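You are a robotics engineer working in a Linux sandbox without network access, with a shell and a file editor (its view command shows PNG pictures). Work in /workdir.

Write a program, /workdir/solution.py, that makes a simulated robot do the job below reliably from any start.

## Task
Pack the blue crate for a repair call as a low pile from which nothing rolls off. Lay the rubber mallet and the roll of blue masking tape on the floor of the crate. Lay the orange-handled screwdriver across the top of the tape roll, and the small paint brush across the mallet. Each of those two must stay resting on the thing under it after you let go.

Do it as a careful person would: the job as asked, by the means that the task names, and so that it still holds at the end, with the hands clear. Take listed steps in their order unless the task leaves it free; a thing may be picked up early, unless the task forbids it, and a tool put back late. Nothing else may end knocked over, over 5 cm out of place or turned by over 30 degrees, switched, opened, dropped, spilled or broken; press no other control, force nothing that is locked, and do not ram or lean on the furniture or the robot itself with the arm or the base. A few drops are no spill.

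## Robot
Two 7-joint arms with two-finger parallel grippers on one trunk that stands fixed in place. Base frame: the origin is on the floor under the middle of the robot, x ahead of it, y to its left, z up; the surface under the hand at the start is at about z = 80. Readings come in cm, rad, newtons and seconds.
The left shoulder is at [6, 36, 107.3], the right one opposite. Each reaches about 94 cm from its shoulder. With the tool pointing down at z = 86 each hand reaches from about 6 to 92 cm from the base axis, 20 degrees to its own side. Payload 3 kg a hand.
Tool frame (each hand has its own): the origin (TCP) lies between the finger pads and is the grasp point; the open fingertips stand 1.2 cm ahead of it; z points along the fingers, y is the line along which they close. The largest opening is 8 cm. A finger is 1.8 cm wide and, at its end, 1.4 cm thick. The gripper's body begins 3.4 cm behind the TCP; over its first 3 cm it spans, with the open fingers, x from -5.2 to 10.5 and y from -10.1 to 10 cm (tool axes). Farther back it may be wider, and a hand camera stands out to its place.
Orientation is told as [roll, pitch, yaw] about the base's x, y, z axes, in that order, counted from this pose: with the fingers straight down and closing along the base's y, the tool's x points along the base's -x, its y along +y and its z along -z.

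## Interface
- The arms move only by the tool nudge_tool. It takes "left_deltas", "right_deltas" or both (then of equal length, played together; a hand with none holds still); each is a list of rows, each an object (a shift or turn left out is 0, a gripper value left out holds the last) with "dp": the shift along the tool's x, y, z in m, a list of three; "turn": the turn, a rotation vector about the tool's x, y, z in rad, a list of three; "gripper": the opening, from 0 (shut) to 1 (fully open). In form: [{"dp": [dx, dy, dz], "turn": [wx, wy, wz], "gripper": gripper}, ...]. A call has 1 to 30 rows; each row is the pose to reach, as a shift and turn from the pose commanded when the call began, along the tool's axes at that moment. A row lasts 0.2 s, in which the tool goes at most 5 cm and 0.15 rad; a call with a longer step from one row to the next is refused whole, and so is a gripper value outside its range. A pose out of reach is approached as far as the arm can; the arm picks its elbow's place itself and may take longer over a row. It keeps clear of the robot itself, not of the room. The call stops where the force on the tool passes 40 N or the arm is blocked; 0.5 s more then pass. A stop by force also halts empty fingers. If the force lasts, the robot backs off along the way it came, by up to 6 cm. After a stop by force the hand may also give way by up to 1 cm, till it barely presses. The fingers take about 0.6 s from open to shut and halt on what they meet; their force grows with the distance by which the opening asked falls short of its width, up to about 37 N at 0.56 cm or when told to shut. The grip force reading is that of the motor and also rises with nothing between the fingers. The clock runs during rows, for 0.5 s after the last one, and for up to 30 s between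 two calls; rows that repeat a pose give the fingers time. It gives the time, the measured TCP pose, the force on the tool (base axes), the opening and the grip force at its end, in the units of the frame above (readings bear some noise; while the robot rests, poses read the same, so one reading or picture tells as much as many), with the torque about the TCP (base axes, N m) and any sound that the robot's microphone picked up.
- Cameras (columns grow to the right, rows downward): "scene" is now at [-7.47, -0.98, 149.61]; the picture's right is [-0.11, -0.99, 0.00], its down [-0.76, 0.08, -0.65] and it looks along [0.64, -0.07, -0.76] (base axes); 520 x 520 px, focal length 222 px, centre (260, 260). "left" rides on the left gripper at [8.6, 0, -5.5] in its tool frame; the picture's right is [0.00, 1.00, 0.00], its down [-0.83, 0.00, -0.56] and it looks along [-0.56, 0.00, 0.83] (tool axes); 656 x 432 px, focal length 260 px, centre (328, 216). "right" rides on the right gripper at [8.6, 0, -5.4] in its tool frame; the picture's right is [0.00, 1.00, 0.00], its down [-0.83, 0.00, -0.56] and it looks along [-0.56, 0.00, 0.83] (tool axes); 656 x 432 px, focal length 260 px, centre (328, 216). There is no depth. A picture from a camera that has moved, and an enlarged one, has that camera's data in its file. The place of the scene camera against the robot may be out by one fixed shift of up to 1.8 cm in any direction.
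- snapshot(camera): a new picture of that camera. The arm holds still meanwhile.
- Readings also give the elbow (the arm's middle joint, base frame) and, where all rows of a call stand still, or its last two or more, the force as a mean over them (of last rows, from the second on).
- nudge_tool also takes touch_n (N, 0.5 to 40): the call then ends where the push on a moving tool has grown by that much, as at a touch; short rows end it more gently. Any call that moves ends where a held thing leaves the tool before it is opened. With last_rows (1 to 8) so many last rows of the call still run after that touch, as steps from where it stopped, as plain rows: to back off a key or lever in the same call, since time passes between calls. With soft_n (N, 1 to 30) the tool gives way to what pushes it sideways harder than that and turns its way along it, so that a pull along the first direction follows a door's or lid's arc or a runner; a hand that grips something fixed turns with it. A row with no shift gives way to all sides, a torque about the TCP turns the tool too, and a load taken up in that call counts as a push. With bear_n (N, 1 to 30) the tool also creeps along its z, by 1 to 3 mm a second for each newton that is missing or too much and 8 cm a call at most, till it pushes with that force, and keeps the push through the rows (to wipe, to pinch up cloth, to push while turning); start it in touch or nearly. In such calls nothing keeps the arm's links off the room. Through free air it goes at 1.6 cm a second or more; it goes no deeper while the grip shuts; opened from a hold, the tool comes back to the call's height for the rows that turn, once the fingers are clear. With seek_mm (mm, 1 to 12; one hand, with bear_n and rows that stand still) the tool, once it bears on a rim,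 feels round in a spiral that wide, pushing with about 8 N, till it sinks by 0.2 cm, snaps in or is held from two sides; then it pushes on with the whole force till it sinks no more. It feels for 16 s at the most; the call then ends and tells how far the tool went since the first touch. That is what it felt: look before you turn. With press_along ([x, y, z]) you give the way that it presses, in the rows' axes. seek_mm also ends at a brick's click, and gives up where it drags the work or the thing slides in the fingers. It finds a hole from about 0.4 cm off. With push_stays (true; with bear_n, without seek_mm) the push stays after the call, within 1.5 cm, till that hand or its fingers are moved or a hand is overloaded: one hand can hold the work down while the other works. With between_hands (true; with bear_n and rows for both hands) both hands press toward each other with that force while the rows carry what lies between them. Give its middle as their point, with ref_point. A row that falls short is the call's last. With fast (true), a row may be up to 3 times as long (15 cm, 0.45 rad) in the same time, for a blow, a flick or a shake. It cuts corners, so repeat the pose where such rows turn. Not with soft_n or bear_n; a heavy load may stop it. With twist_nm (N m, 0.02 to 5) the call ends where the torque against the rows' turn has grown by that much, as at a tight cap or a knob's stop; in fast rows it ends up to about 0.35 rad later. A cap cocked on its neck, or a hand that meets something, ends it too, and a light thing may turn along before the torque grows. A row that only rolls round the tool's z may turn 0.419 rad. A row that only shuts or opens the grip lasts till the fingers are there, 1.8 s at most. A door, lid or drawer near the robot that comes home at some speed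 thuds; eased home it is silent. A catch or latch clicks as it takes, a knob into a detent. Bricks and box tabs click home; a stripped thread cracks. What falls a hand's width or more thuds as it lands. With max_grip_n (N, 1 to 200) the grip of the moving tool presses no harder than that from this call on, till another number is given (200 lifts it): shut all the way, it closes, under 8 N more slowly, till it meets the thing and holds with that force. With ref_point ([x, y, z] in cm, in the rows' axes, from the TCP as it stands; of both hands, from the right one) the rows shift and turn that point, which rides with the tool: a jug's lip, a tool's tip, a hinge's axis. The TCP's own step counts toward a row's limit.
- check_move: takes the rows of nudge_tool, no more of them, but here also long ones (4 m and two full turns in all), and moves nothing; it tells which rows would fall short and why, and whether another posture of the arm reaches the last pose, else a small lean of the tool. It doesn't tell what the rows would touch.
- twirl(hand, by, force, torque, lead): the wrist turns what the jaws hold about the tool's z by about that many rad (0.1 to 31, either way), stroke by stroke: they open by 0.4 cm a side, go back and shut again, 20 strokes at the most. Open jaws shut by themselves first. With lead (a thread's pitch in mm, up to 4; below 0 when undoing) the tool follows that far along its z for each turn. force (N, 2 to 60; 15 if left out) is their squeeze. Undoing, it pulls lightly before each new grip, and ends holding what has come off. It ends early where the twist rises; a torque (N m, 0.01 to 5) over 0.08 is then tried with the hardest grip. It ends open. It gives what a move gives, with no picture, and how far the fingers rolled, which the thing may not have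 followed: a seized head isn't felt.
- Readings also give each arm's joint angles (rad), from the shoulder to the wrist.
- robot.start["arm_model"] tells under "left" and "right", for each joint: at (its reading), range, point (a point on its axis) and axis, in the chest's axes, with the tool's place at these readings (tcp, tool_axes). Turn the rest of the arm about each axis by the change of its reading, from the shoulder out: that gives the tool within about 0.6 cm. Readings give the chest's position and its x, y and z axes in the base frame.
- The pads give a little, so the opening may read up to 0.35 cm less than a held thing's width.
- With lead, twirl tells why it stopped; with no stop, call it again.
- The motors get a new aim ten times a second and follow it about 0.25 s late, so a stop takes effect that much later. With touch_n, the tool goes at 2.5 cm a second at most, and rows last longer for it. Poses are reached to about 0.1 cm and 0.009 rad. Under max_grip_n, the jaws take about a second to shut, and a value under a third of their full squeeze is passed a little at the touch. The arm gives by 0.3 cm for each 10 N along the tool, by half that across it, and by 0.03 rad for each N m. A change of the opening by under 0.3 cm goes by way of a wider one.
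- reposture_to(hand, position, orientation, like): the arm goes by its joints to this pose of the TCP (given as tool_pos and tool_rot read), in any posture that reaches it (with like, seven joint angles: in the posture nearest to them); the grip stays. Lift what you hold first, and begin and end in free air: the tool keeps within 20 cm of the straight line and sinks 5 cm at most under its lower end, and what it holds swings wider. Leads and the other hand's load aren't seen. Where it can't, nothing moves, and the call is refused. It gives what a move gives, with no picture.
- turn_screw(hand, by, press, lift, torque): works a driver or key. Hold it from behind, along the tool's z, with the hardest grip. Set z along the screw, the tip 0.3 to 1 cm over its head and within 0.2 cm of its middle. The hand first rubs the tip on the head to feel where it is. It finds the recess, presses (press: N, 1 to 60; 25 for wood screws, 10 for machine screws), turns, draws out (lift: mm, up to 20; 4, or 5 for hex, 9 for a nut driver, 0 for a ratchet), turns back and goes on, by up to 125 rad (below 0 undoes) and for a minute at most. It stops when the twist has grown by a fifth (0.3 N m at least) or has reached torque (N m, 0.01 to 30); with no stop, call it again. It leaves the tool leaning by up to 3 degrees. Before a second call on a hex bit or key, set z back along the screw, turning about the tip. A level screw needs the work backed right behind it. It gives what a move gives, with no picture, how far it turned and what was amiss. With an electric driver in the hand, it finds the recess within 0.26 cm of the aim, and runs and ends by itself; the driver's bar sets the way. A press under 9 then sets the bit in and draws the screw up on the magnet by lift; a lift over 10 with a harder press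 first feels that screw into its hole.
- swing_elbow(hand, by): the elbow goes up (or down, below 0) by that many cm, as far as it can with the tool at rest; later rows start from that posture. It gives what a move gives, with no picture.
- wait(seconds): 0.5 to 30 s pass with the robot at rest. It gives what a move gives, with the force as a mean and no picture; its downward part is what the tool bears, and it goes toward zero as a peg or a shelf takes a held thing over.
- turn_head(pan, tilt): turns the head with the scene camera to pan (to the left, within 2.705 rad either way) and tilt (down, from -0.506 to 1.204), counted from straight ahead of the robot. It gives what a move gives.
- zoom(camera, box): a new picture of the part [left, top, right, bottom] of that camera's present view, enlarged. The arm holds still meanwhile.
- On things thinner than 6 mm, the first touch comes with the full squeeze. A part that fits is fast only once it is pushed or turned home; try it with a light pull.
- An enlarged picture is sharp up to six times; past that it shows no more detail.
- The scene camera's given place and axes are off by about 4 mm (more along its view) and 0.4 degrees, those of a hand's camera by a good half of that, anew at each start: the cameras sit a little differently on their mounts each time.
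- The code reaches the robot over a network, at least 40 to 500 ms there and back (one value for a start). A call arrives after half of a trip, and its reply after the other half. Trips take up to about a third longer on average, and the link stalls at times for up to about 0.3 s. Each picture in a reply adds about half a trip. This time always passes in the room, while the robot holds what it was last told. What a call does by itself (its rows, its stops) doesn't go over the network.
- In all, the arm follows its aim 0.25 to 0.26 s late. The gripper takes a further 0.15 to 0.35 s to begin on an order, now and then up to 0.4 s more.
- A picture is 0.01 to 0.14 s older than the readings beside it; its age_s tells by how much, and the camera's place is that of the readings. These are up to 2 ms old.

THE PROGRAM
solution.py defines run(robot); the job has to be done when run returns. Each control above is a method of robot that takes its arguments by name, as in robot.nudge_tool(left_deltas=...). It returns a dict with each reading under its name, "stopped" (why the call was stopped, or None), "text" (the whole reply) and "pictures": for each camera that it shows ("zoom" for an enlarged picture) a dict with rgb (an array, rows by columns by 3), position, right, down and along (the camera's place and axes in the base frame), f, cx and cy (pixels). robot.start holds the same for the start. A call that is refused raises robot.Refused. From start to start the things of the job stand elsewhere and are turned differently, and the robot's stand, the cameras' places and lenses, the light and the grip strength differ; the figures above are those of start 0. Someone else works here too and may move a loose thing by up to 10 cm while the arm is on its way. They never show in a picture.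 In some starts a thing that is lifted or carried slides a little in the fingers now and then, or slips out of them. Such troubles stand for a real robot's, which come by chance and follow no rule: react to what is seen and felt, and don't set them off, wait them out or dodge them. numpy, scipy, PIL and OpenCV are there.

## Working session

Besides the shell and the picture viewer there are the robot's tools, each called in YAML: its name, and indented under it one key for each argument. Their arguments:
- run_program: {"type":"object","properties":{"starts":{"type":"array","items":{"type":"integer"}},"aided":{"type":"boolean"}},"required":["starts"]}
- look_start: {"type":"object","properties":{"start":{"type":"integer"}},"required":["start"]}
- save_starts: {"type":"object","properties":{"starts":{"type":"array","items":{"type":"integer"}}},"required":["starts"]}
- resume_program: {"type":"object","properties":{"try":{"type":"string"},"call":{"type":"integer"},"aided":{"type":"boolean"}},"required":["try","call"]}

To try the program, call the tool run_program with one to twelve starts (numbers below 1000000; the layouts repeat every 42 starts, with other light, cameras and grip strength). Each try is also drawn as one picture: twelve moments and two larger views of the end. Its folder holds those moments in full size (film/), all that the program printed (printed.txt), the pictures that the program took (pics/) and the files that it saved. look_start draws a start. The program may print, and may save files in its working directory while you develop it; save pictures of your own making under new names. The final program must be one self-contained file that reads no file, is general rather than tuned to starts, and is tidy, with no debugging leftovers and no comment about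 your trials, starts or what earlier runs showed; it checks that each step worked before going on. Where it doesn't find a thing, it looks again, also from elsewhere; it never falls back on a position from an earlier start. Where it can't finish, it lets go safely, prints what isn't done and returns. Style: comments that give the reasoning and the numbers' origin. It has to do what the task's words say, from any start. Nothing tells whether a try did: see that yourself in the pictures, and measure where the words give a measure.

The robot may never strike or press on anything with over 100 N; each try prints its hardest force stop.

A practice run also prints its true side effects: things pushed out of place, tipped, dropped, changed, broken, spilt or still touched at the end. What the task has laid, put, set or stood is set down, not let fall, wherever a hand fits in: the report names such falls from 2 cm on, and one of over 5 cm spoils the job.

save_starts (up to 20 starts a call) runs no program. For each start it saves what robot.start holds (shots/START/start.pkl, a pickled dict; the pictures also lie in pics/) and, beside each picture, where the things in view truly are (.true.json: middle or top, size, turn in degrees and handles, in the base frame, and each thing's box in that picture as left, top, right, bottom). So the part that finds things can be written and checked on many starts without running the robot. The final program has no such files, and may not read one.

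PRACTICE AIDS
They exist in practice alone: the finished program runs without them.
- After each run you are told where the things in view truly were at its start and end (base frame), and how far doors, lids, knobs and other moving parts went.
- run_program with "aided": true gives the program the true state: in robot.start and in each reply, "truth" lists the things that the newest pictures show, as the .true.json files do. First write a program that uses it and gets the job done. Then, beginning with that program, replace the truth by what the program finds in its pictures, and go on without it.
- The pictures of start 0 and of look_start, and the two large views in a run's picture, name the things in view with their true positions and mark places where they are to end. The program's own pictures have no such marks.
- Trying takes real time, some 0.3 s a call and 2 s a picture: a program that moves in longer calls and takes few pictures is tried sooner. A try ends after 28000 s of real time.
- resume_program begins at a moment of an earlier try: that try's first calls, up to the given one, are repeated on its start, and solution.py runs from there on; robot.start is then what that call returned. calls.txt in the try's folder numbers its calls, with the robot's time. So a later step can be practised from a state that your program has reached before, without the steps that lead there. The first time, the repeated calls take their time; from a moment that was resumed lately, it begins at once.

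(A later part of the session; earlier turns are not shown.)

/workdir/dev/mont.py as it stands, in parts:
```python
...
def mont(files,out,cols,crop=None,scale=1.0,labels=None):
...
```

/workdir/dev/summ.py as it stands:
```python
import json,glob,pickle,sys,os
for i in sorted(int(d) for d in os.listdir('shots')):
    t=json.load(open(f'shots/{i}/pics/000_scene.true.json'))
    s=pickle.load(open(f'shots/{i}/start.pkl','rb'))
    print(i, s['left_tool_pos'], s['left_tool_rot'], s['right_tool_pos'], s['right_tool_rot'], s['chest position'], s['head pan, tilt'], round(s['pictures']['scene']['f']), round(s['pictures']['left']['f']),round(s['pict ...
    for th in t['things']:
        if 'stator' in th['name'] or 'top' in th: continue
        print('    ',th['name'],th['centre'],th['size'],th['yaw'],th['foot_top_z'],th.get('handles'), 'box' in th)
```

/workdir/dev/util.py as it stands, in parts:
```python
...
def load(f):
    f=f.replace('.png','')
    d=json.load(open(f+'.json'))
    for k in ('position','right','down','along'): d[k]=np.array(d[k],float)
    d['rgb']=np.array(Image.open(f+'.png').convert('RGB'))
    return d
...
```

```bash
cd /workdir; cat dev/base.py; cat dev/util.py; cat dev/mont.py; ls runs
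```

```text
import numpy as np, cv2, pickle, time
from scipy.spatial.transform import Rotation as Rot
DOWN = np.diag([-1.0, 1.0, -1.0])
def rz(a): return Rot.from_rotvec([0,0,a]).as_matrix()
def ry(a): return Rot.from_rotvec([0,a,0]).as_matrix()
def rx(a): return Rot.from_rotvec([a,0,0]).as_matrix()
class Bot:
    def __init__(s, robot):
        s.r=robot; s.last=robot.start; s.pics=[]
    def pose(s,h):
        return np.array(s.last[h+'_tool_pos'],float), Rot.from_euler('xyz',s.last[h+'_tool_rot']).as_matrix()@DOWN
    def rows(s,h,p,R,step=4.0,turn=0.12):
        p0,R0=s.pose(h)
        dp=R0.T@(np.array(p,float)-p0); w=Rot.from_matrix(R0.T@R).as_rotvec()
        n=max(1,int(np.ceil(max(np.linalg.norm(dp)/step,np.linalg.norm(w)/turn))))
        return [{'dp':(dp*k/n/100).tolist(),'turn':(w*k/n).tolist()} for k in range(1,n+1)]
    def move(s,h,p,R=None,step=4.0,turn=0.12,**kw):
        if R is None: R=s.pose(h)[1]
        while True:
            rows=s.rows(h,p,R,step,turn)
            s.last=s.r.nudge_tool(**{h+'_deltas':rows[:30]},**kw)
            if len(rows)<=30 or s.last['stopped']: break
        return s.last
    def grip(s,h,g,n=1,**kw):
        s.last=s.r.nudge_tool(**{h+'_deltas':[{'gripper':g}]*n},**kw); return s.last
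    def snap(s,c,tag=''):
        r=s.r.snapshot(camera=c); s.last={**s.last,**r}; return r['pictures'][c]
    def zoom(s,c,box):
        r=s.r.zoom(camera=c,box=box); s.last={**s.last,**r}; return r['pictures']['zoom']
    def truth(s,name):
        for t in s.last.get('truth',[]):
            if t['name']==name and 'centre' in t: return t
    def camto(s,h,c,yaw=0.0):
        R=rz(yaw)@ry(0.596)@DOWN
        s.move(h,np.array(c,float)-R@[8.6,0,-5.5],R)
    def mean(s,h,n=12):
        F=[];T=[]
        for i in range(n):
            r=s.r.wait(seconds=0.5);F.append(r[h+'_wrist_force']);T.append(r[h+'_wrist_torque'])
        return np.mean(F,0).round(2),np.mean(T,0).round(3)
    def see(s,h,name):
        s.snap(h); return s.truth(name)
def U(deg): return np.array([np.cos(np.radians(deg)),np.sin(np.radians(deg)),0])
def near(a,ref,per=180): return a-per*round((a-ref)/per)
import json,numpy as np,cv2
from PIL import Image
def load(f):
    f=f.replace('.png','')
    d=json.load(open(f+'.json'))
    for k in ('position','right','down','along'): d[k]=np.array(d[k],float)
    d['rgb']=np.array(Image.open(f+'.png').convert('RGB'))
    return d
def proj(p,P):
    q=np.asarray(P,float)-p['position']; z=q@p['along']
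    return np.stack([p['cx']+p['f']*(q@p['right'])/z, p['cy']+p['f']*(q@p['down'])/z],-1)
def rect(p,c,yaw,L,W,res,zf,off=0.5):
    a=np.radians(yaw); u=np.arange(-L,L+1e-6,res); v=np.arange(W,-W-1e-6,-res)
    U,V=np.meshgrid(u,v)
    P=np.stack([c[0]+U*np.cos(a)-V*np.sin(a),c[1]+U*np.sin(a)+V*np.cos(a),zf(U) if callable(zf) else zf+0*U],-1)
    m=(proj(p,P)-off).astype(np.float32)
    return cv2.remap(p['rgb'],m[...,0],m[...,1],cv2.INTER_LINEAR)
def grid(im,L,W,res):
    im=im.copy()
    for k in range(int(-L),int(L)+1):
        x=int(round((k+L)/res)); cv2.line(im,(x,0),(x,12),(255,255,0),1); cv2.putText(im,str(k),(x-6,26),0,0.4,(255,255,255),1)
        for j in range(int(-W),int(W)+1):
            cv2.circle(im,(x,int(round((W-j)/res))),1,(255,0,0),-1)
    return im
import sys,numpy as np
from PIL import Image, ImageDraw
def mont(files,out,cols,crop=None,scale=1.0,labels=None):
    ims=[]
    for k,f in enumerate(files):
        im=Image.open(f).convert('RGB') if isinstance(f,str) else Image.fromarray(f)
        if crop: im=im.crop(crop)
        im=im.resize((int(im.width*scale),int(im.height*scale)),Image.LANCZOS)
        ImageDraw.Draw(im).text((3,3),labels[k] if labels else (f[-30:] if isinstance(f,str) else str(k)),fill=(255,255,0))
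        ims.append(im)
    w=max(i.width for i in ims);h=max(i.height for i in ims)
    rows=(len(ims)+cols-1)//cols
    M=Image.new('RGB',(w*cols,h*rows))
    for k,im in enumerate(ims): M.paste(im,((k%cols)*w,(k//cols)*h))
    M.save(out)
002_start0
003_start14
004_start7
005_start7
006_start7
007_start7
008_start0
008_start6
009_start0
010_start0
010_start1
010_start2
010_start3
010_start4
010_start5
010_start6
010_start7
010_start8
010_start9
011_start10
011_start11
011_start12
011_start13
011_start14
011_start15
011_start16
011_start17
011_start18
011_start19
```

```bash
cd /workdir; python3 dev/summ.py; cat dev/layout.py
```

```text
0 [62.5, 28.36, 103.97] [0.0, 0.0, 0.0] [50.8, -25.04, 106.75] [0.0, 0.0, 0.0] [-0.01, 0.01, 107.31] [-0.11, 0.866] 222 260 260
     rubber mallet [65.9, 20.0, 82.9] [31.9, 10.1, 5.8] -180.0 [80.0, 85.8] [[75.9, 20.0, 81.5]] True
     masking tape [65.9, 32.0, 81.2] [11.2, 11.2, 2.5] 90.0 [80.0, 82.5] None True
     cross screwdriver [97.1, -46.9, 81.5] [20.4, 3.4, 3.1] 0.0 [80.0, 83.1] [[91.5, -46.9, 81.5]] False
     paint brush [59.4, -35.2, 80.6] [15.4, 3.6, 1.2] -172.0 [80.0, 81.2] [[63.9, -34.5, 80.5]] True
     blue crate [62.2, -8.6, 87.5] [40.0, 30.0, 15.0] 80.0 [80.0, 95.0] None True
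1 [59.68, 19.2, 104.07] [0.0, 0.0, 0.0] [52.21, -32.27, 106.49] [0.0, 0.0, 0.0] [-0.01, -0.0, 107.3] [-0.028, 0.695] 242 260 260
     rubber mallet [71.0, 19.2, 82.9] [31.9, 10.1, 5.8] 3.0 [80.0, 85.8] [[61.0, 18.8, 81.5]] True
     masking tape [76.1, 32.0, 81.2] [11.2, 11.2, 2.5] 90.0 [80.0, 82.5] None True
     cross screwdriver [78.3, -49.7, 81.5] [20.4, 3.4, 3.1] 34.0 [80.0, 83.1] [[73.6, -52.8, 81.5]] True
     paint brush [53.3, -42.5, 80.6] [15.4, 3.6, 1.2] 173.0 [80.0, 81.2] [[57.8, -43.0, 80.5]] True
     blue crate [73.8, -13.2, 87.5] [40.0, 30.0, 15.0] 148.0 [80.0, 95.0] None True
2 [55.69, 25.64, 112.85] [0.0, 0.0, 0.0] [64.16, -12.8, 106.93] [0.0, 0.0, 0.0] [0.0, -0.01, 107.29] [0.084, 0.653] 221 260 260
     rubber mallet [75.9, 30.0, 82.9] [31.9, 10.1, 5.8] -180.0 [80.0, 85.8] [[85.9, 30.0, 81.5]] True
     masking tape [69.4, 43.8, 81.2] [11.2, 11.2, 2.5] 166.0 [80.0, 82.5] None True
     cross screwdriver [87.2, -27.0, 81.5] [20.4, 3.4, 3.1] -28.0 [80.0, 83.1] [[82.2, -24.3, 81.5]] True
     paint brush [58.1, -37.0, 80.6] [15.4, 3.6, 1.2] 28.0 [80.0, 81.2] [[54.1, -39.1, 80.5]] True
     blue crate [67.1, 3.1, 87.5] [40.0, 30.0, 15.0] 14.0 [80.0, 95.0] None True
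3 [50.14, 21.14, 112.64] [0.0, 0.0, 0.0] [53.03, -24.41, 111.7] [0.0, 0.0, 0.0] [-0.01, 0.0, 107.31] [-0.047, 0.909] 221 260 260
     rubber mallet [72.2, 17.9, 82.9] [31.9, 10.1, 5.8] 4.0 [80.0, 85.8] [[62.2, 17.2, 81.5]] True
     masking tape [55.5, 33.8, 81.2] [11.2, 11.2, 2.5] 2.0 [80.0, 82.5] None True
     cross screwdriver [86.5, -40.5, 81.5] [20.4, 3.4, 3.1] -23.0 [80.0, 83.1] [[81.3, -38.3, 81.5]] True
     paint brush [66.6, -48.7, 80.6] [15.4, 3.6, 1.2] -64.0 [80.0, 81.2] [[64.6, -44.6, 80.5]] True
     blue crate [67.5, -10.1, 87.5] [40.0, 30.0, 15.0] 162.0 [80.0, 95.0] None True
4 [49.74, 13.78, 114.15] [0.0, 0.0, 0.0] [57.72, -30.36, 114.01] [0.0, 0.0, 0.0] [-0.01, 0.02, 107.28] [-0.199, 0.618] 250 260 260
     rubber mallet [81.9, 20.0, 82.9] [31.9, 10.1, 5.8] -180.0 [80.0, 85.8] [[91.9, 20.0, 81.5]] True
     masking tape [81.9, 32.0, 81.2] [11.2, 11.2, 2.5] 90.0 [80.0, 82.5] None True
     cross screwdriver [89.3, -46.2, 81.5] [20.4, 3.4, 3.1] 52.0 [80.0, 83.1] [[85.9, -50.7, 81.5]] True
     paint brush [59.9, -49.3, 80.6] [15.4, 3.6, 1.2] -48.0 [80.0, 81.2] [[56.9, -45.9, 80.5]] True
     blue crate [74.5, -16.0, 87.5] [40.0, 30.0, 15.0] 2.0 [80.0, 95.0] None True
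5 [65.58, 19.3, 105.23] [0.0, 0.0, 0.0] [61.56, -31.98, 107.9] [0.0, 0.0, 0.0] [0.02, -0.01, 107.28] [-0.134, 0.604] 221 260 260
     rubber mallet [77.8, 15.9, 82.9] [31.9, 10.1, 5.8] 9.0 [80.0, 85.8] [[67.9, 14.3, 81.5]] True
     masking tape [81.9, 31.2, 81.2] [11.2, 11.2, 2.5] -80.0 [80.0, 82.5] None True
     cross screwdriver [92.7, -45.8, 81.5] [20.4, 3.4, 3.1] -65.0 [80.0, 83.1] [[90.3, -40.7, 81.5]] False
     paint brush [52.8, -53.5, 80.6] [15.4, 3.6, 1.2] 174.0 [80.0, 81.2] [[57.3, -54.0, 80.5]] True
     blue crate [65.1, -18.1, 87.5] [40.0, 30.0, 15.0] -105.0 [80.0, 95.0] None True
6 [51.65, 20.06, 108.82] [0.0, 0.0, 0.0] [50.55, -28.79, 108.02] [0.0, 0.0, 0.0] [0.0, 0.01, 107.31] [-0.106, 0.555] 248 260 260
     rubber mallet [70.8, 18.5, 82.9] [31.9, 10.1, 5.8] -178.0 [80.0, 85.8] [[80.8, 18.9, 81.5]] True
     masking tape [78.3, 33.0, 81.2] [11.2, 11.2, 2.5] -89.0 [80.0, 82.5] None True
     cross screwdriver [97.0, -43.8, 81.5] [20.4, 3.4, 3.1] 78.0 [80.0, 83.1] [[95.8, -49.3, 81.5]] False
     paint brush [81.9, -48.4, 80.6] [15.4, 3.6, 1.2] 156.0 [80.0, 81.2] [[86.0, -50.2, 80.5]] True
     blue crate [68.7, -12.9, 87.5] [40.0, 30.0, 15.0] -83.0 [80.0, 95.0] None True
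7 [56.88, 12.96, 110.39] [0.0, 0.0, 0.0] [43.26, -27.66, 112.19] [0.0, 0.0, 0.0] [0.01, 0.01, 107.32] [-0.056, 0.672] 200 260 260
     rubber mallet [71.0, 13.7, 82.9] [31.9, 10.1, 5.8] -180.0 [80.0, 85.8] [[81.0, 13.7, 81.5]] True
     masking tape [61.2, 29.1, 81.2] [11.2, 11.2, 2.5] 76.0 [80.0, 82.5] None True
     cross screwdriver [79.7, -46.1, 81.5] [20.4, 3.4, 3.1] 14.0 [80.0, 83.1] [[74.2, -47.5, 81.5]] True
     paint brush [58.8, -49.9, 80.6] [15.4, 3.6, 1.2] 39.0 [80.0, 81.2] [[55.3, -52.7, 80.5]] True
8 [57.39, 18.26, 107.99] [0.0, 0.0, 0.0] [58.87, -28.37, 106.6] [0.0, 0.0, 0.0] [0.01, 0.02, 107.31] [-0.145, 0.632] 262 260 260
     rubber mallet [66.8, 20.0, 82.9] [31.9, 10.1, 5.8] -180.0 [80.0, 85.8] [[76.8, 20.0, 81.5]] True
     masking tape [66.8, 32.0, 81.2] [11.2, 11.2, 2.5] 90.0 [80.0, 82.5] None True
     cross screwdriver [75.8, -42.7, 81.5] [20.4, 3.4, 3.1] -21.0 [80.0, 83.1] [[70.5, -40.7, 81.5]] True
     paint brush [51.9, -48.2, 80.6] [15.4, 3.6, 1.2] -70.0 [80.0, 81.2] [[50.4, -44.0, 80.5]] True
     blue crate [74.0, -11.2, 87.5] [40.0, 30.0, 15.0] 119.0 [80.0, 95.0] None True
9 [59.07, 14.35, 104.17] [0.0, 0.0, 0.0] [52.31, -37.07, 105.12] [0.0, 0.0, 0.0] [-0.0, -0.0, 107.3] [-0.286, 0.71] 200 260 260
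     rubber mallet [82.3, 25.3, 82.9] [31.9, 10.1, 5.8] -97.0 [80.0, 85.8] [[83.5, 35.2, 81.5]] True
     masking tape [59.3, 10.1, 81.2] [11.2, 11.2, 2.5] -9.0 [80.0, 82.5] None True
     cross screwdriver [91.7, -51.9, 81.5] [20.4, 3.4, 3.1] -178.0 [80.0, 83.1] [[97.3, -51.7, 81.5]] False
     paint brush [71.5, -49.6, 80.6] [15.4, 3.6, 1.2] -20.0 [80.0, 81.2] [[67.3, -48.0, 80.5]] True
     blue crate [76.1, -23.3, 87.5] [40.0, 30.0, 15.0] -1.0 [80.0, 95.0] None True
10 [64.29, 21.19, 109.07] [0.0, 0.0, 0.0] [53.28, -24.37, 106.92] [0.0, 0.0, 0.0] [-0.0, 0.0, 107.3] [-0.232, 0.824] 242 260 260
     rubber mallet [76.0, 15.1, 82.9] [31.9, 10.1, 5.8] -180.0 [80.0, 85.8] [[86.0, 15.1, 81.5]] True
     masking tape [93.3, 30.5, 81.2] [11.2, 11.2, 2.5] 117.0 [80.0, 82.5] None True
     cross screwdriver [69.0, -40.4, 81.5] [20.4, 3.4, 3.1] 3.0 [80.0, 83.1] [[63.4, -40.7, 81.5]] True
     paint brush [58.6, -51.8, 80.6] [15.4, 3.6, 1.2] 166.0 [80.0, 81.2] [[63.0, -52.9, 80.5]] True
     blue crate [66.7, -17.1, 87.5] [40.0, 30.0, 15.0] 178.0 [80.0, 95.0] None True
11 [51.46, 16.8, 112.11] [0.0, 0.0, 0.0] [51.12, -19.54, 113.67] [0.0, 0.0, 0.0] [0.0, 0.01, 107.3] [-0.052, 0.599] 267 260 260
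     rubber mallet [82.6, 26.3, 82.9] [31.9, 10.1, 5.8] -180.0 [80.0, 85.8] [[92.6, 26.4, 81.5]] True
     masking tape [68.2, 39.4, 81.2] [11.2, 11.2, 2.5] -88.0 [80.0, 82.5] None True
     cross screwdriver [85.4, -43.5, 81.5] [20.4, 3.4, 3.1] 42.0 [80.0, 83.1] [[81.2, -47.2, 81.5]] True
     paint brush [61.7, -46.4, 80.6] [15.4, 3.6, 1.2] 170.0 [80.0, 81.2] [[66.2, -47.2, 80.5]] True
     blue crate [71.0, -5.6, 87.5] [40.0, 30.0, 15.0] -110.0 [80.0, 95.0] None True
12 [60.15, 20.47, 103.97] [0.0, 0.0, 0.0] [45.55, -25.91, 107.01] [0.0, 0.0, 0.0] [0.0, -0.02, 107.3] [-0.138, 0.838] 264 260 260
     rubber mallet [81.9, 20.0, 82.9] [31.9, 10.1, 5.8] -180.0 [80.0, 85.8] [[91.9, 20.0, 81.5]] True
     masking tape [83.1, 33.0, 81.2] [11.2, 11.2, 2.5] 173.0 [80.0, 82.5] None True
     cross screwdriver [78.9, -40.8, 81.5] [20.4, 3.4, 3.1] -114.0 [80.0, 83.1] [[81.2, -35.6, 81.5]] True
     paint brush [61.9, -46.7, 80.6] [15.4, 3.6, 1.2] -172.0 [80.0, 81.2] [[66.4, -46.1, 80.5]] True
     blue crate [72.1, -10.4, 87.5] [40.0, 30.0, 15.0] 7.0 [80.0, 95.0] None True
13 [59.44, 27.74, 108.44] [0.0, 0.0, 0.0] [63.23, -26.85, 103.41] [0.0, 0.0, 0.0] [0.01, 0.0, 107.3] [-0.108, 0.86] 212 260 260
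     rubber mallet [80.4, 20.0, 82.9] [31.9, 10.1, 5.8] -180.0 [80.0, 85.8] [[90.4, 20.0, 81.5]] True
     masking tape [80.4, 32.0, 81.2] [11.2, 11.2, 2.5] 90.0 [80.0, 82.5] None True
     cross screwdriver [93.1, -26.6, 81.5] [20.4, 3.4, 3.1] 100.0 [80.0, 83.1] [[94.0, -32.2, 81.5]] True
     paint brush [56.6, -35.6, 80.6] [15.4, 3.6, 1.2] -45.0 [80.0, 81.2] [[53.4, -32.4, 80.5]] True
     blue crate [66.7, -9.0, 87.5] [40.0, 30.0, 15.0] 0.0 [80.0, 95.0] None True
14 [37.77, 63.42, 106.32] [0.0, 0.002, 0.0] [64.89, -24.23, 103.98] [0.0, 0.0, 0.0] [0.0, -0.01, 107.29] [-0.138, 0.656] 214 260 260
     rubber mallet [81.3, 21.8, 82.9] [31.9, 10.1, 5.8] 176.0 [80.0, 85.8] [[91.3, 21.1, 81.5]] True
     masking tape [92.6, 37.6, 81.2] [11.2, 11.2, 2.5] -5.0 [80.0, 82.5] None True
     cross screwdriver [94.0, -42.3, 81.5] [20.4, 3.4, 3.1] 8.0 [80.0, 83.1] [[88.4, -43.0, 81.5]] True
     paint brush [58.1, -45.1, 80.6] [15.4, 3.6, 1.2] 28.0 [80.0, 81.2] [[54.1, -47.2, 80.5]] True
     blue crate [78.6, -12.7, 87.5] [40.0, 30.0, 15.0] -102.0 [80.0, 95.0] None True
15 [63.02, 28.52, 110.76] [0.0, 0.0, 0.0] [57.71, -21.97, 108.9] [0.0, 0.0, 0.0] [-0.01, -0.02, 107.3] [-0.089, 0.681] 270 260 260
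     rubber mallet [66.0, 20.0, 82.9] [31.9, 10.1, 5.8] -180.0 [80.0, 85.8] [[76.0, 20.0, 81.5]] True
     masking tape [60.7, 32.6, 81.2] [11.2, 11.2, 2.5] -86.0 [80.0, 82.5] None True
     cross screwdriver [75.6, -41.1, 81.5] [20.4, 3.4, 3.1] 175.0 [80.0, 83.1] [[81.2, -41.6, 81.5]] True
     paint brush [55.2, -43.7, 80.6] [15.4, 3.6, 1.2] 75.0 [80.0, 81.2] [[54.1, -48.0, 80.5]] True
     blue crate [69.2, -11.3, 87.5] [40.0, 30.0, 15.0] -78.0 [80.0, 95.0] None True
16 [52.16, 16.67, 114.09] [0.0, 0.0, 0.0] [54.88, -28.15, 110.48] [0.0, 0.0, 0.0] [-0.02, -0.0, 107.3] [-0.075, 0.613] 258 260 260
     rubber mallet [69.1, 16.1, 82.9] [31.9, 10.1, 5.8] 175.0 [80.0, 85.8] [[79.1, 15.2, 81.5]] True
     masking tape [80.5, 33.3, 81.2] [11.2, 11.2, 2.5] 7.0 [80.0, 82.5] None True
     cross screwdriver [89.6, -43.1, 81.5] [20.4, 3.4, 3.1] 79.0 [80.0, 83.1] [[88.6, -48.7, 81.5]] True
     paint brush [58.2, -41.4, 80.6] [15.4, 3.6, 1.2] 110.0 [80.0, 81.2] [[59.8, -45.6, 80.5]] True
     blue crate [72.4, -10.3, 87.5] [40.0, 30.0, 15.0] 169.0 [80.0, 95.0] None True
17 [63.89, 17.4, 111.06] [0.0, 0.0, 0.0] [46.58, -24.51, 110.28] [0.0, 0.0, 0.0] [0.0, -0.0, 107.31] [-0.04, 0.792] 268 260 260
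     rubber mallet [75.6, 19.6, 82.9] [31.9, 10.1, 5.8] -2.0 [80.0, 85.8] [[65.6, 20.0, 81.5]] True
     masking tape [61.4, 38.5, 81.2] [11.2, 11.2, 2.5] 177.0 [80.0, 82.5] None True
     cross screwdriver [96.3, -43.6, 81.5] [20.4, 3.4, 3.1] -176.0 [80.0, 83.1] [[101.9, -43.2, 81.5]] False
     paint brush [65.9, -42.1, 80.6] [15.4, 3.6, 1.2] -111.0 [80.0, 81.2] [[67.5, -37.9, 80.5]] True
     blue crate [73.4, -11.6, 87.5] [40.0, 30.0, 15.0] 22.0 [80.0, 95.0] None True
18 [64.46, 22.08, 105.22] [0.0, 0.0, 0.0] [62.37, -23.03, 108.01] [0.0, 0.0, 0.0] [-0.01, 0.0, 107.31] [0.087, 0.682] 197 260 260
     rubber mallet [76.0, 21.4, 82.9] [31.9, 10.1, 5.8] -180.0 [80.0, 85.8] [[86.0, 21.4, 81.5]] True
     masking tape [94.5, 36.3, 81.2] [11.2, 11.2, 2.5] -52.0 [80.0, 82.5] None True
     cross screwdriver [93.6, -38.1, 81.5] [20.4, 3.4, 3.1] 30.0 [80.0, 83.1] [[88.7, -40.9, 81.5]] True
     paint brush [71.9, -44.2, 80.6] [15.4, 3.6, 1.2] 85.0 [80.0, 81.2] [[71.5, -48.7, 80.5]] True
     blue crate [67.4, -7.4, 87.5] [40.0, 30.0, 15.0] -5.0 [80.0, 95.0] None True
19 [56.1, 25.05, 108.06] [0.0, 0.0, 0.0] [52.27, -26.52, 110.77] [0.0, 0.0, 0.0] [-0.01, 0.0, 107.3] [-0.112, 0.552] 218 260 260
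     rubber mallet [75.4, 20.0, 82.9] [31.9, 10.1, 5.8] -180.0 [80.0, 85.8] [[85.4, 20.0, 81.5]] True
     masking tape [86.0, 33.3, 81.2] [11.2, 11.2, 2.5] -175.0 [80.0, 82.5] None True
     cross screwdriver [89.8, -44.8, 81.5] [20.4, 3.4, 3.1] -135.0 [80.0, 83.1] [[93.8, -40.8, 81.5]] True
     paint brush [54.9, -41.2, 80.6] [15.4, 3.6, 1.2] 171.0 [80.0, 81.2] [[59.4, -41.9, 80.5]] True
     blue crate [69.3, -11.0, 87.5] [40.0, 30.0, 15.0] 78.0 [80.0, 95.0] None True
import numpy as np
from scipy.optimize import differential_evolution
def pts(boxes):
    P=[]
    for a,b,w in boxes:
        for s in np.linspace(a,b,max(2,int((b-a)/1.0)+1)): P+= [(s,w),(s,-w)]
        for t in np.linspace(-w,w,5): P+=[(a,t),(b,t)]
    return np.array(P)
M=[(-16,-6.3,1.6),(-6.3,10.2,1.25),(10.2,16,5.05)]; D=[(-10.2,0,1.7),(0,10.2,.3)]; B=[(-7.7,-1.2,1.0),(-1.2,7.7,1.8)]
H=np.array([(x,y) for x in(-2.6,2.6) for y in(-10.1,10.1)]+[(10.6,1.3),(10.6,-1.3),(-5.2,2),(-5.2,-2)])
def T(P,p): c,s=np.cos(p[2]),np.sin(p[2]); return P@np.array([[c,s],[-s,c]])+p[:2]
def Ti(P,p): c,s=np.cos(p[2]),np.sin(p[2]); return (P-p[:2])@np.array([[c,-s],[s,c]])
def sd(P,p,bx):
    Q=Ti(P,p); o=9e9
    for a,b,w in bx:
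        dx=np.abs(Q[:,0]-(a+b)/2)-(b-a)/2; dy=np.abs(Q[:,1])-w
        o=min(o,(np.hypot(np.maximum(dx,0),np.maximum(dy,0))+np.minimum(np.maximum(dx,dy),0)).min())
    return o
def wall(P): return min(18.7-np.abs(P[:,0]).max(),13.7-np.abs(P[:,1]).max())
def at(p,s,flip=0): return np.array([*T(np.array([[s,0.]]),p)[0],p[2]+flip*np.pi])
PM,PD,PB=pts(M),pts(D),pts(B)
def ev(x,bd,show=False):
    m=np.array([x[0],x[1],np.pi-x[2]]); t=x[3:5]; d=at(np.array([*t,x[5]]),3.0); c=at(m,x[6]); c[2]+=bd*np.pi/2+x[7]; b=at(c,-0.5)
    r=dict(mw=wall(T(PM,m))+.3,tw=wall(t[None])-5.6,dw=wall(T(PD,d)),bw=wall(T(PB,b)),
      tm=sd(t[None],m,M)-5.6,tb=sd(t[None],b,B)-5.6,dm=sd(T(PD,d),m,M),db=sd(T(PD,d),b,B),bh=sd(T(PB,b),m,M[2:])-1.6,
      hm=wall(T(H,at(m,7.3,1))),hd=max(wall(T(H,at(d,-5,f))) for f in(0,1)),hb=max(wall(T(H,at(b,2.2,f))) for f in(0,1)))
    if show: print(' m',m[:2].round(1),np.degrees(x[2]).round(),'t',t.round(1),'dir',np.degrees(x[5]).round(),'sb',x[6].round(1),'skew',np.degrees(x[7]).round(),{k:round(float(v),1) for k,v in r.items()})
    v=np.array(list(r.values())); return -v.min()-0.02*np.minimum(v,3).mean()
for sb,sk in((0,0),(4,0),(4,.3),(6.5,0),(6.5,.3)):
  for bd in(1,-1):
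    o=differential_evolution(ev,[(-4,4),(-8,4),(-.2,.6),(-12,13),(-5,9),(0,6.28),(-sb-6,sb+1e-3),(-sk-1e-3,sk+1e-3)],args=(bd,),seed=1,maxiter=70,popsize=14,polish=False)
    print(sb,sk,bd,round(-o.fun,2),end='');ev(o.x,bd,True)
```

```bash
cd /workdir; python3 -c "
import pickle,sys
sys.path.insert(0,'dev')
from mont import mont
ims=[];lab=[]
for k in (10,13,14):
    d=pickle.load(open(f'runs/011_start{k}/data.pkl','rb'))
    for n in ('L','R'):
        ims.append(d['pics'][n]['rgb']);lab.append(f'{k} {n}')
mont(ims,'/tmp/m1.png',2,labels=lab)
print(d['pics']['L'].keys(), d['pics']['L']['truth'][0])
"; cat shots/0/pics/000_scene.true.json | head -80
```

```text
dict_keys(['position', 'right', 'down', 'along', 'f', 'cx', 'cy', 'age_s', 'rgb', 'opening', 'truth']) {'name': 'rubber mallet', 'centre': [81.3, 21.8, 82.9], 'size': [31.9, 10.1, 5.8], 'yaw': 176.0, 'tilt': 0, 'foot_top_z': [80.0, 85.8], 'handles': [[91.3, 21.1, 81.5]]}
{"time_s": 0.0, "things": [{"name": "rubber mallet", "centre": [65.9, 20.0, 82.9], "size": [31.9, 10.1, 5.8], "yaw": -180.0, "tilt": 0, "foot_top_z": [80.0, 85.8], "handles": [[75.9, 20.0, 81.5]], "box": [176, 215, 204, 266]}, {"name": "blue crate", "top": [62.2, -8.6, 80.6], "size": [36.0, 26.0], "yaw": 80.0}, {"name": "masking tape", "centre": [65.9, 32.0, 81.2], "size": [11.2, 11.2, 2.5], "yaw": 90.0, "tilt": 0, "foot_top_z": [80.0, 82.5], "box": [152, 230, 180, 252]}, {"name": "cross screwdriver", "centre": [97.1, -46.9, 81.5], "size": [20.4, 3.4, 3.1], "yaw": 0.0, "tilt": 0, "foot_top_z": [80.0, 83.1], "handles": [[91.5, -46.9, 81.5]]}, {"name": "paint brush", "centre": [59.4, -35.2, 80.6], "size": [15.4, 3.6, 1.2], "yaw": -172.0, "tilt": 0, "foot_top_z": [80.0, 81.2], "handles": [[63.9, -34.5, 80.5]], "box": [311, 229, 330, 254]}, {"name":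 "blue crate", "centre": [62.2, -8.6, 87.5], "size": [40.0, 30.0, 15.0], "yaw": 80.0, "tilt": 0, "foot_top_z": [80.0, 95.0], "box": [200, 192, 313, 271]}, {"name": "wound stator", "centre": [104.4, 19.8, 93.5], "size": [8.5, 8.5, 4.9], "yaw": 180.0, "tilt": 0, "foot_top_z": [91.1, 96.0], "box": [186, 162, 204, 177]}, {"name": "wound stator", "centre": [104.3, 15.4, 97.2], "size": [8.5, 8.5, 4.9], "yaw": -180.0, "tilt": 0, "foot_top_z": [94.8, 99.7], "box": [194, 154, 212, 169]}, {"name": "wound stator", "centre": [104.4, 24.2, 89.8], "size": [8.5, 8.5, 4.9], "yaw": 90.0, "tilt": 0, "foot_top_z": [87.4, 92.3], "box": [180, 170, 197, 184]}]}
```

View /tmp/m1.png

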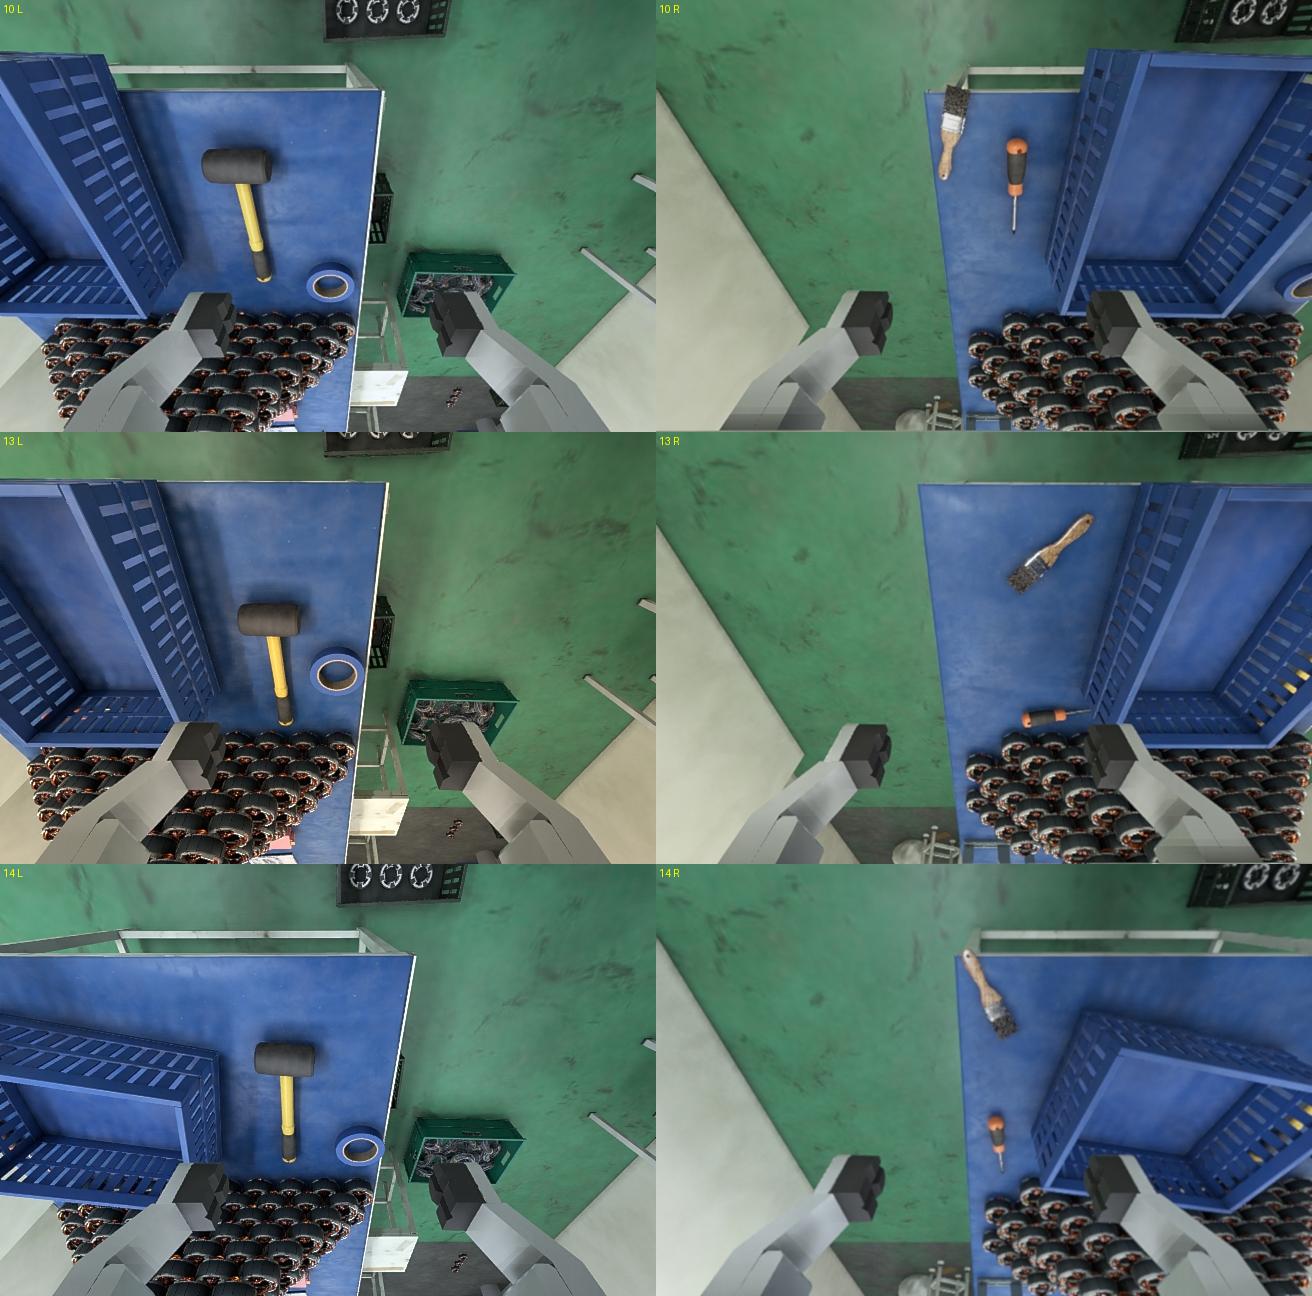

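```bash
cd /workdir; python3 -c "
import pickle,sys
sys.path.insert(0,'dev')
from mont import mont
ims=[];lab=[]
for k in (11,17):
    d=pickle.load(open(f'runs/011_start{k}/data.pkl','rb'))
    for n in ('L2','C','R2'):
        ims.append(d['pics'][n]['rgb']);lab.append(f'{k} {n}')
mont(ims,'/tmp/m1.png',2,labels=lab)
"; ls runs/010_start0/pics runs/010_start2/pics; cat runs/010_start0/pics/*left.json | head -30
```

```text
runs/010_start0/pics:
000_left.json
000_left.png
000_right.json
000_right.png
000_scene.json
000_scene.png
003_left.json
003_left.png
004_right.json
004_right.png

runs/010_start2/pics:
000_left.json
000_left.png
000_right.json
000_right.png
000_scene.json
000_scene.png
003_left.json
003_left.png
004_right.json
004_right.png
007_left.json
007_left.png
011_right.json
011_right.png
013_right.json
013_right.png
{"position": [53.95, 28.33, 109.46], "right": [-0.0002, 1.0, 0.0002], "down": [0.8274, 0.0001, 0.5616], "along": [0.5616, 0.0003, -0.8274], "f": 260.5, "cx": 328.0, "cy": 216.0, "age_s": 0.02}{"position": [45.44, 29.9, 123.52], "right": [-0.0002, 1.0, 0.0006], "down": [0.8272, -0.0001, 0.5618], "along": [0.5618, 0.0005, -0.8272], "f": 260.5, "cx": 328.0, "cy": 216.0, "age_s": 0.033}
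```

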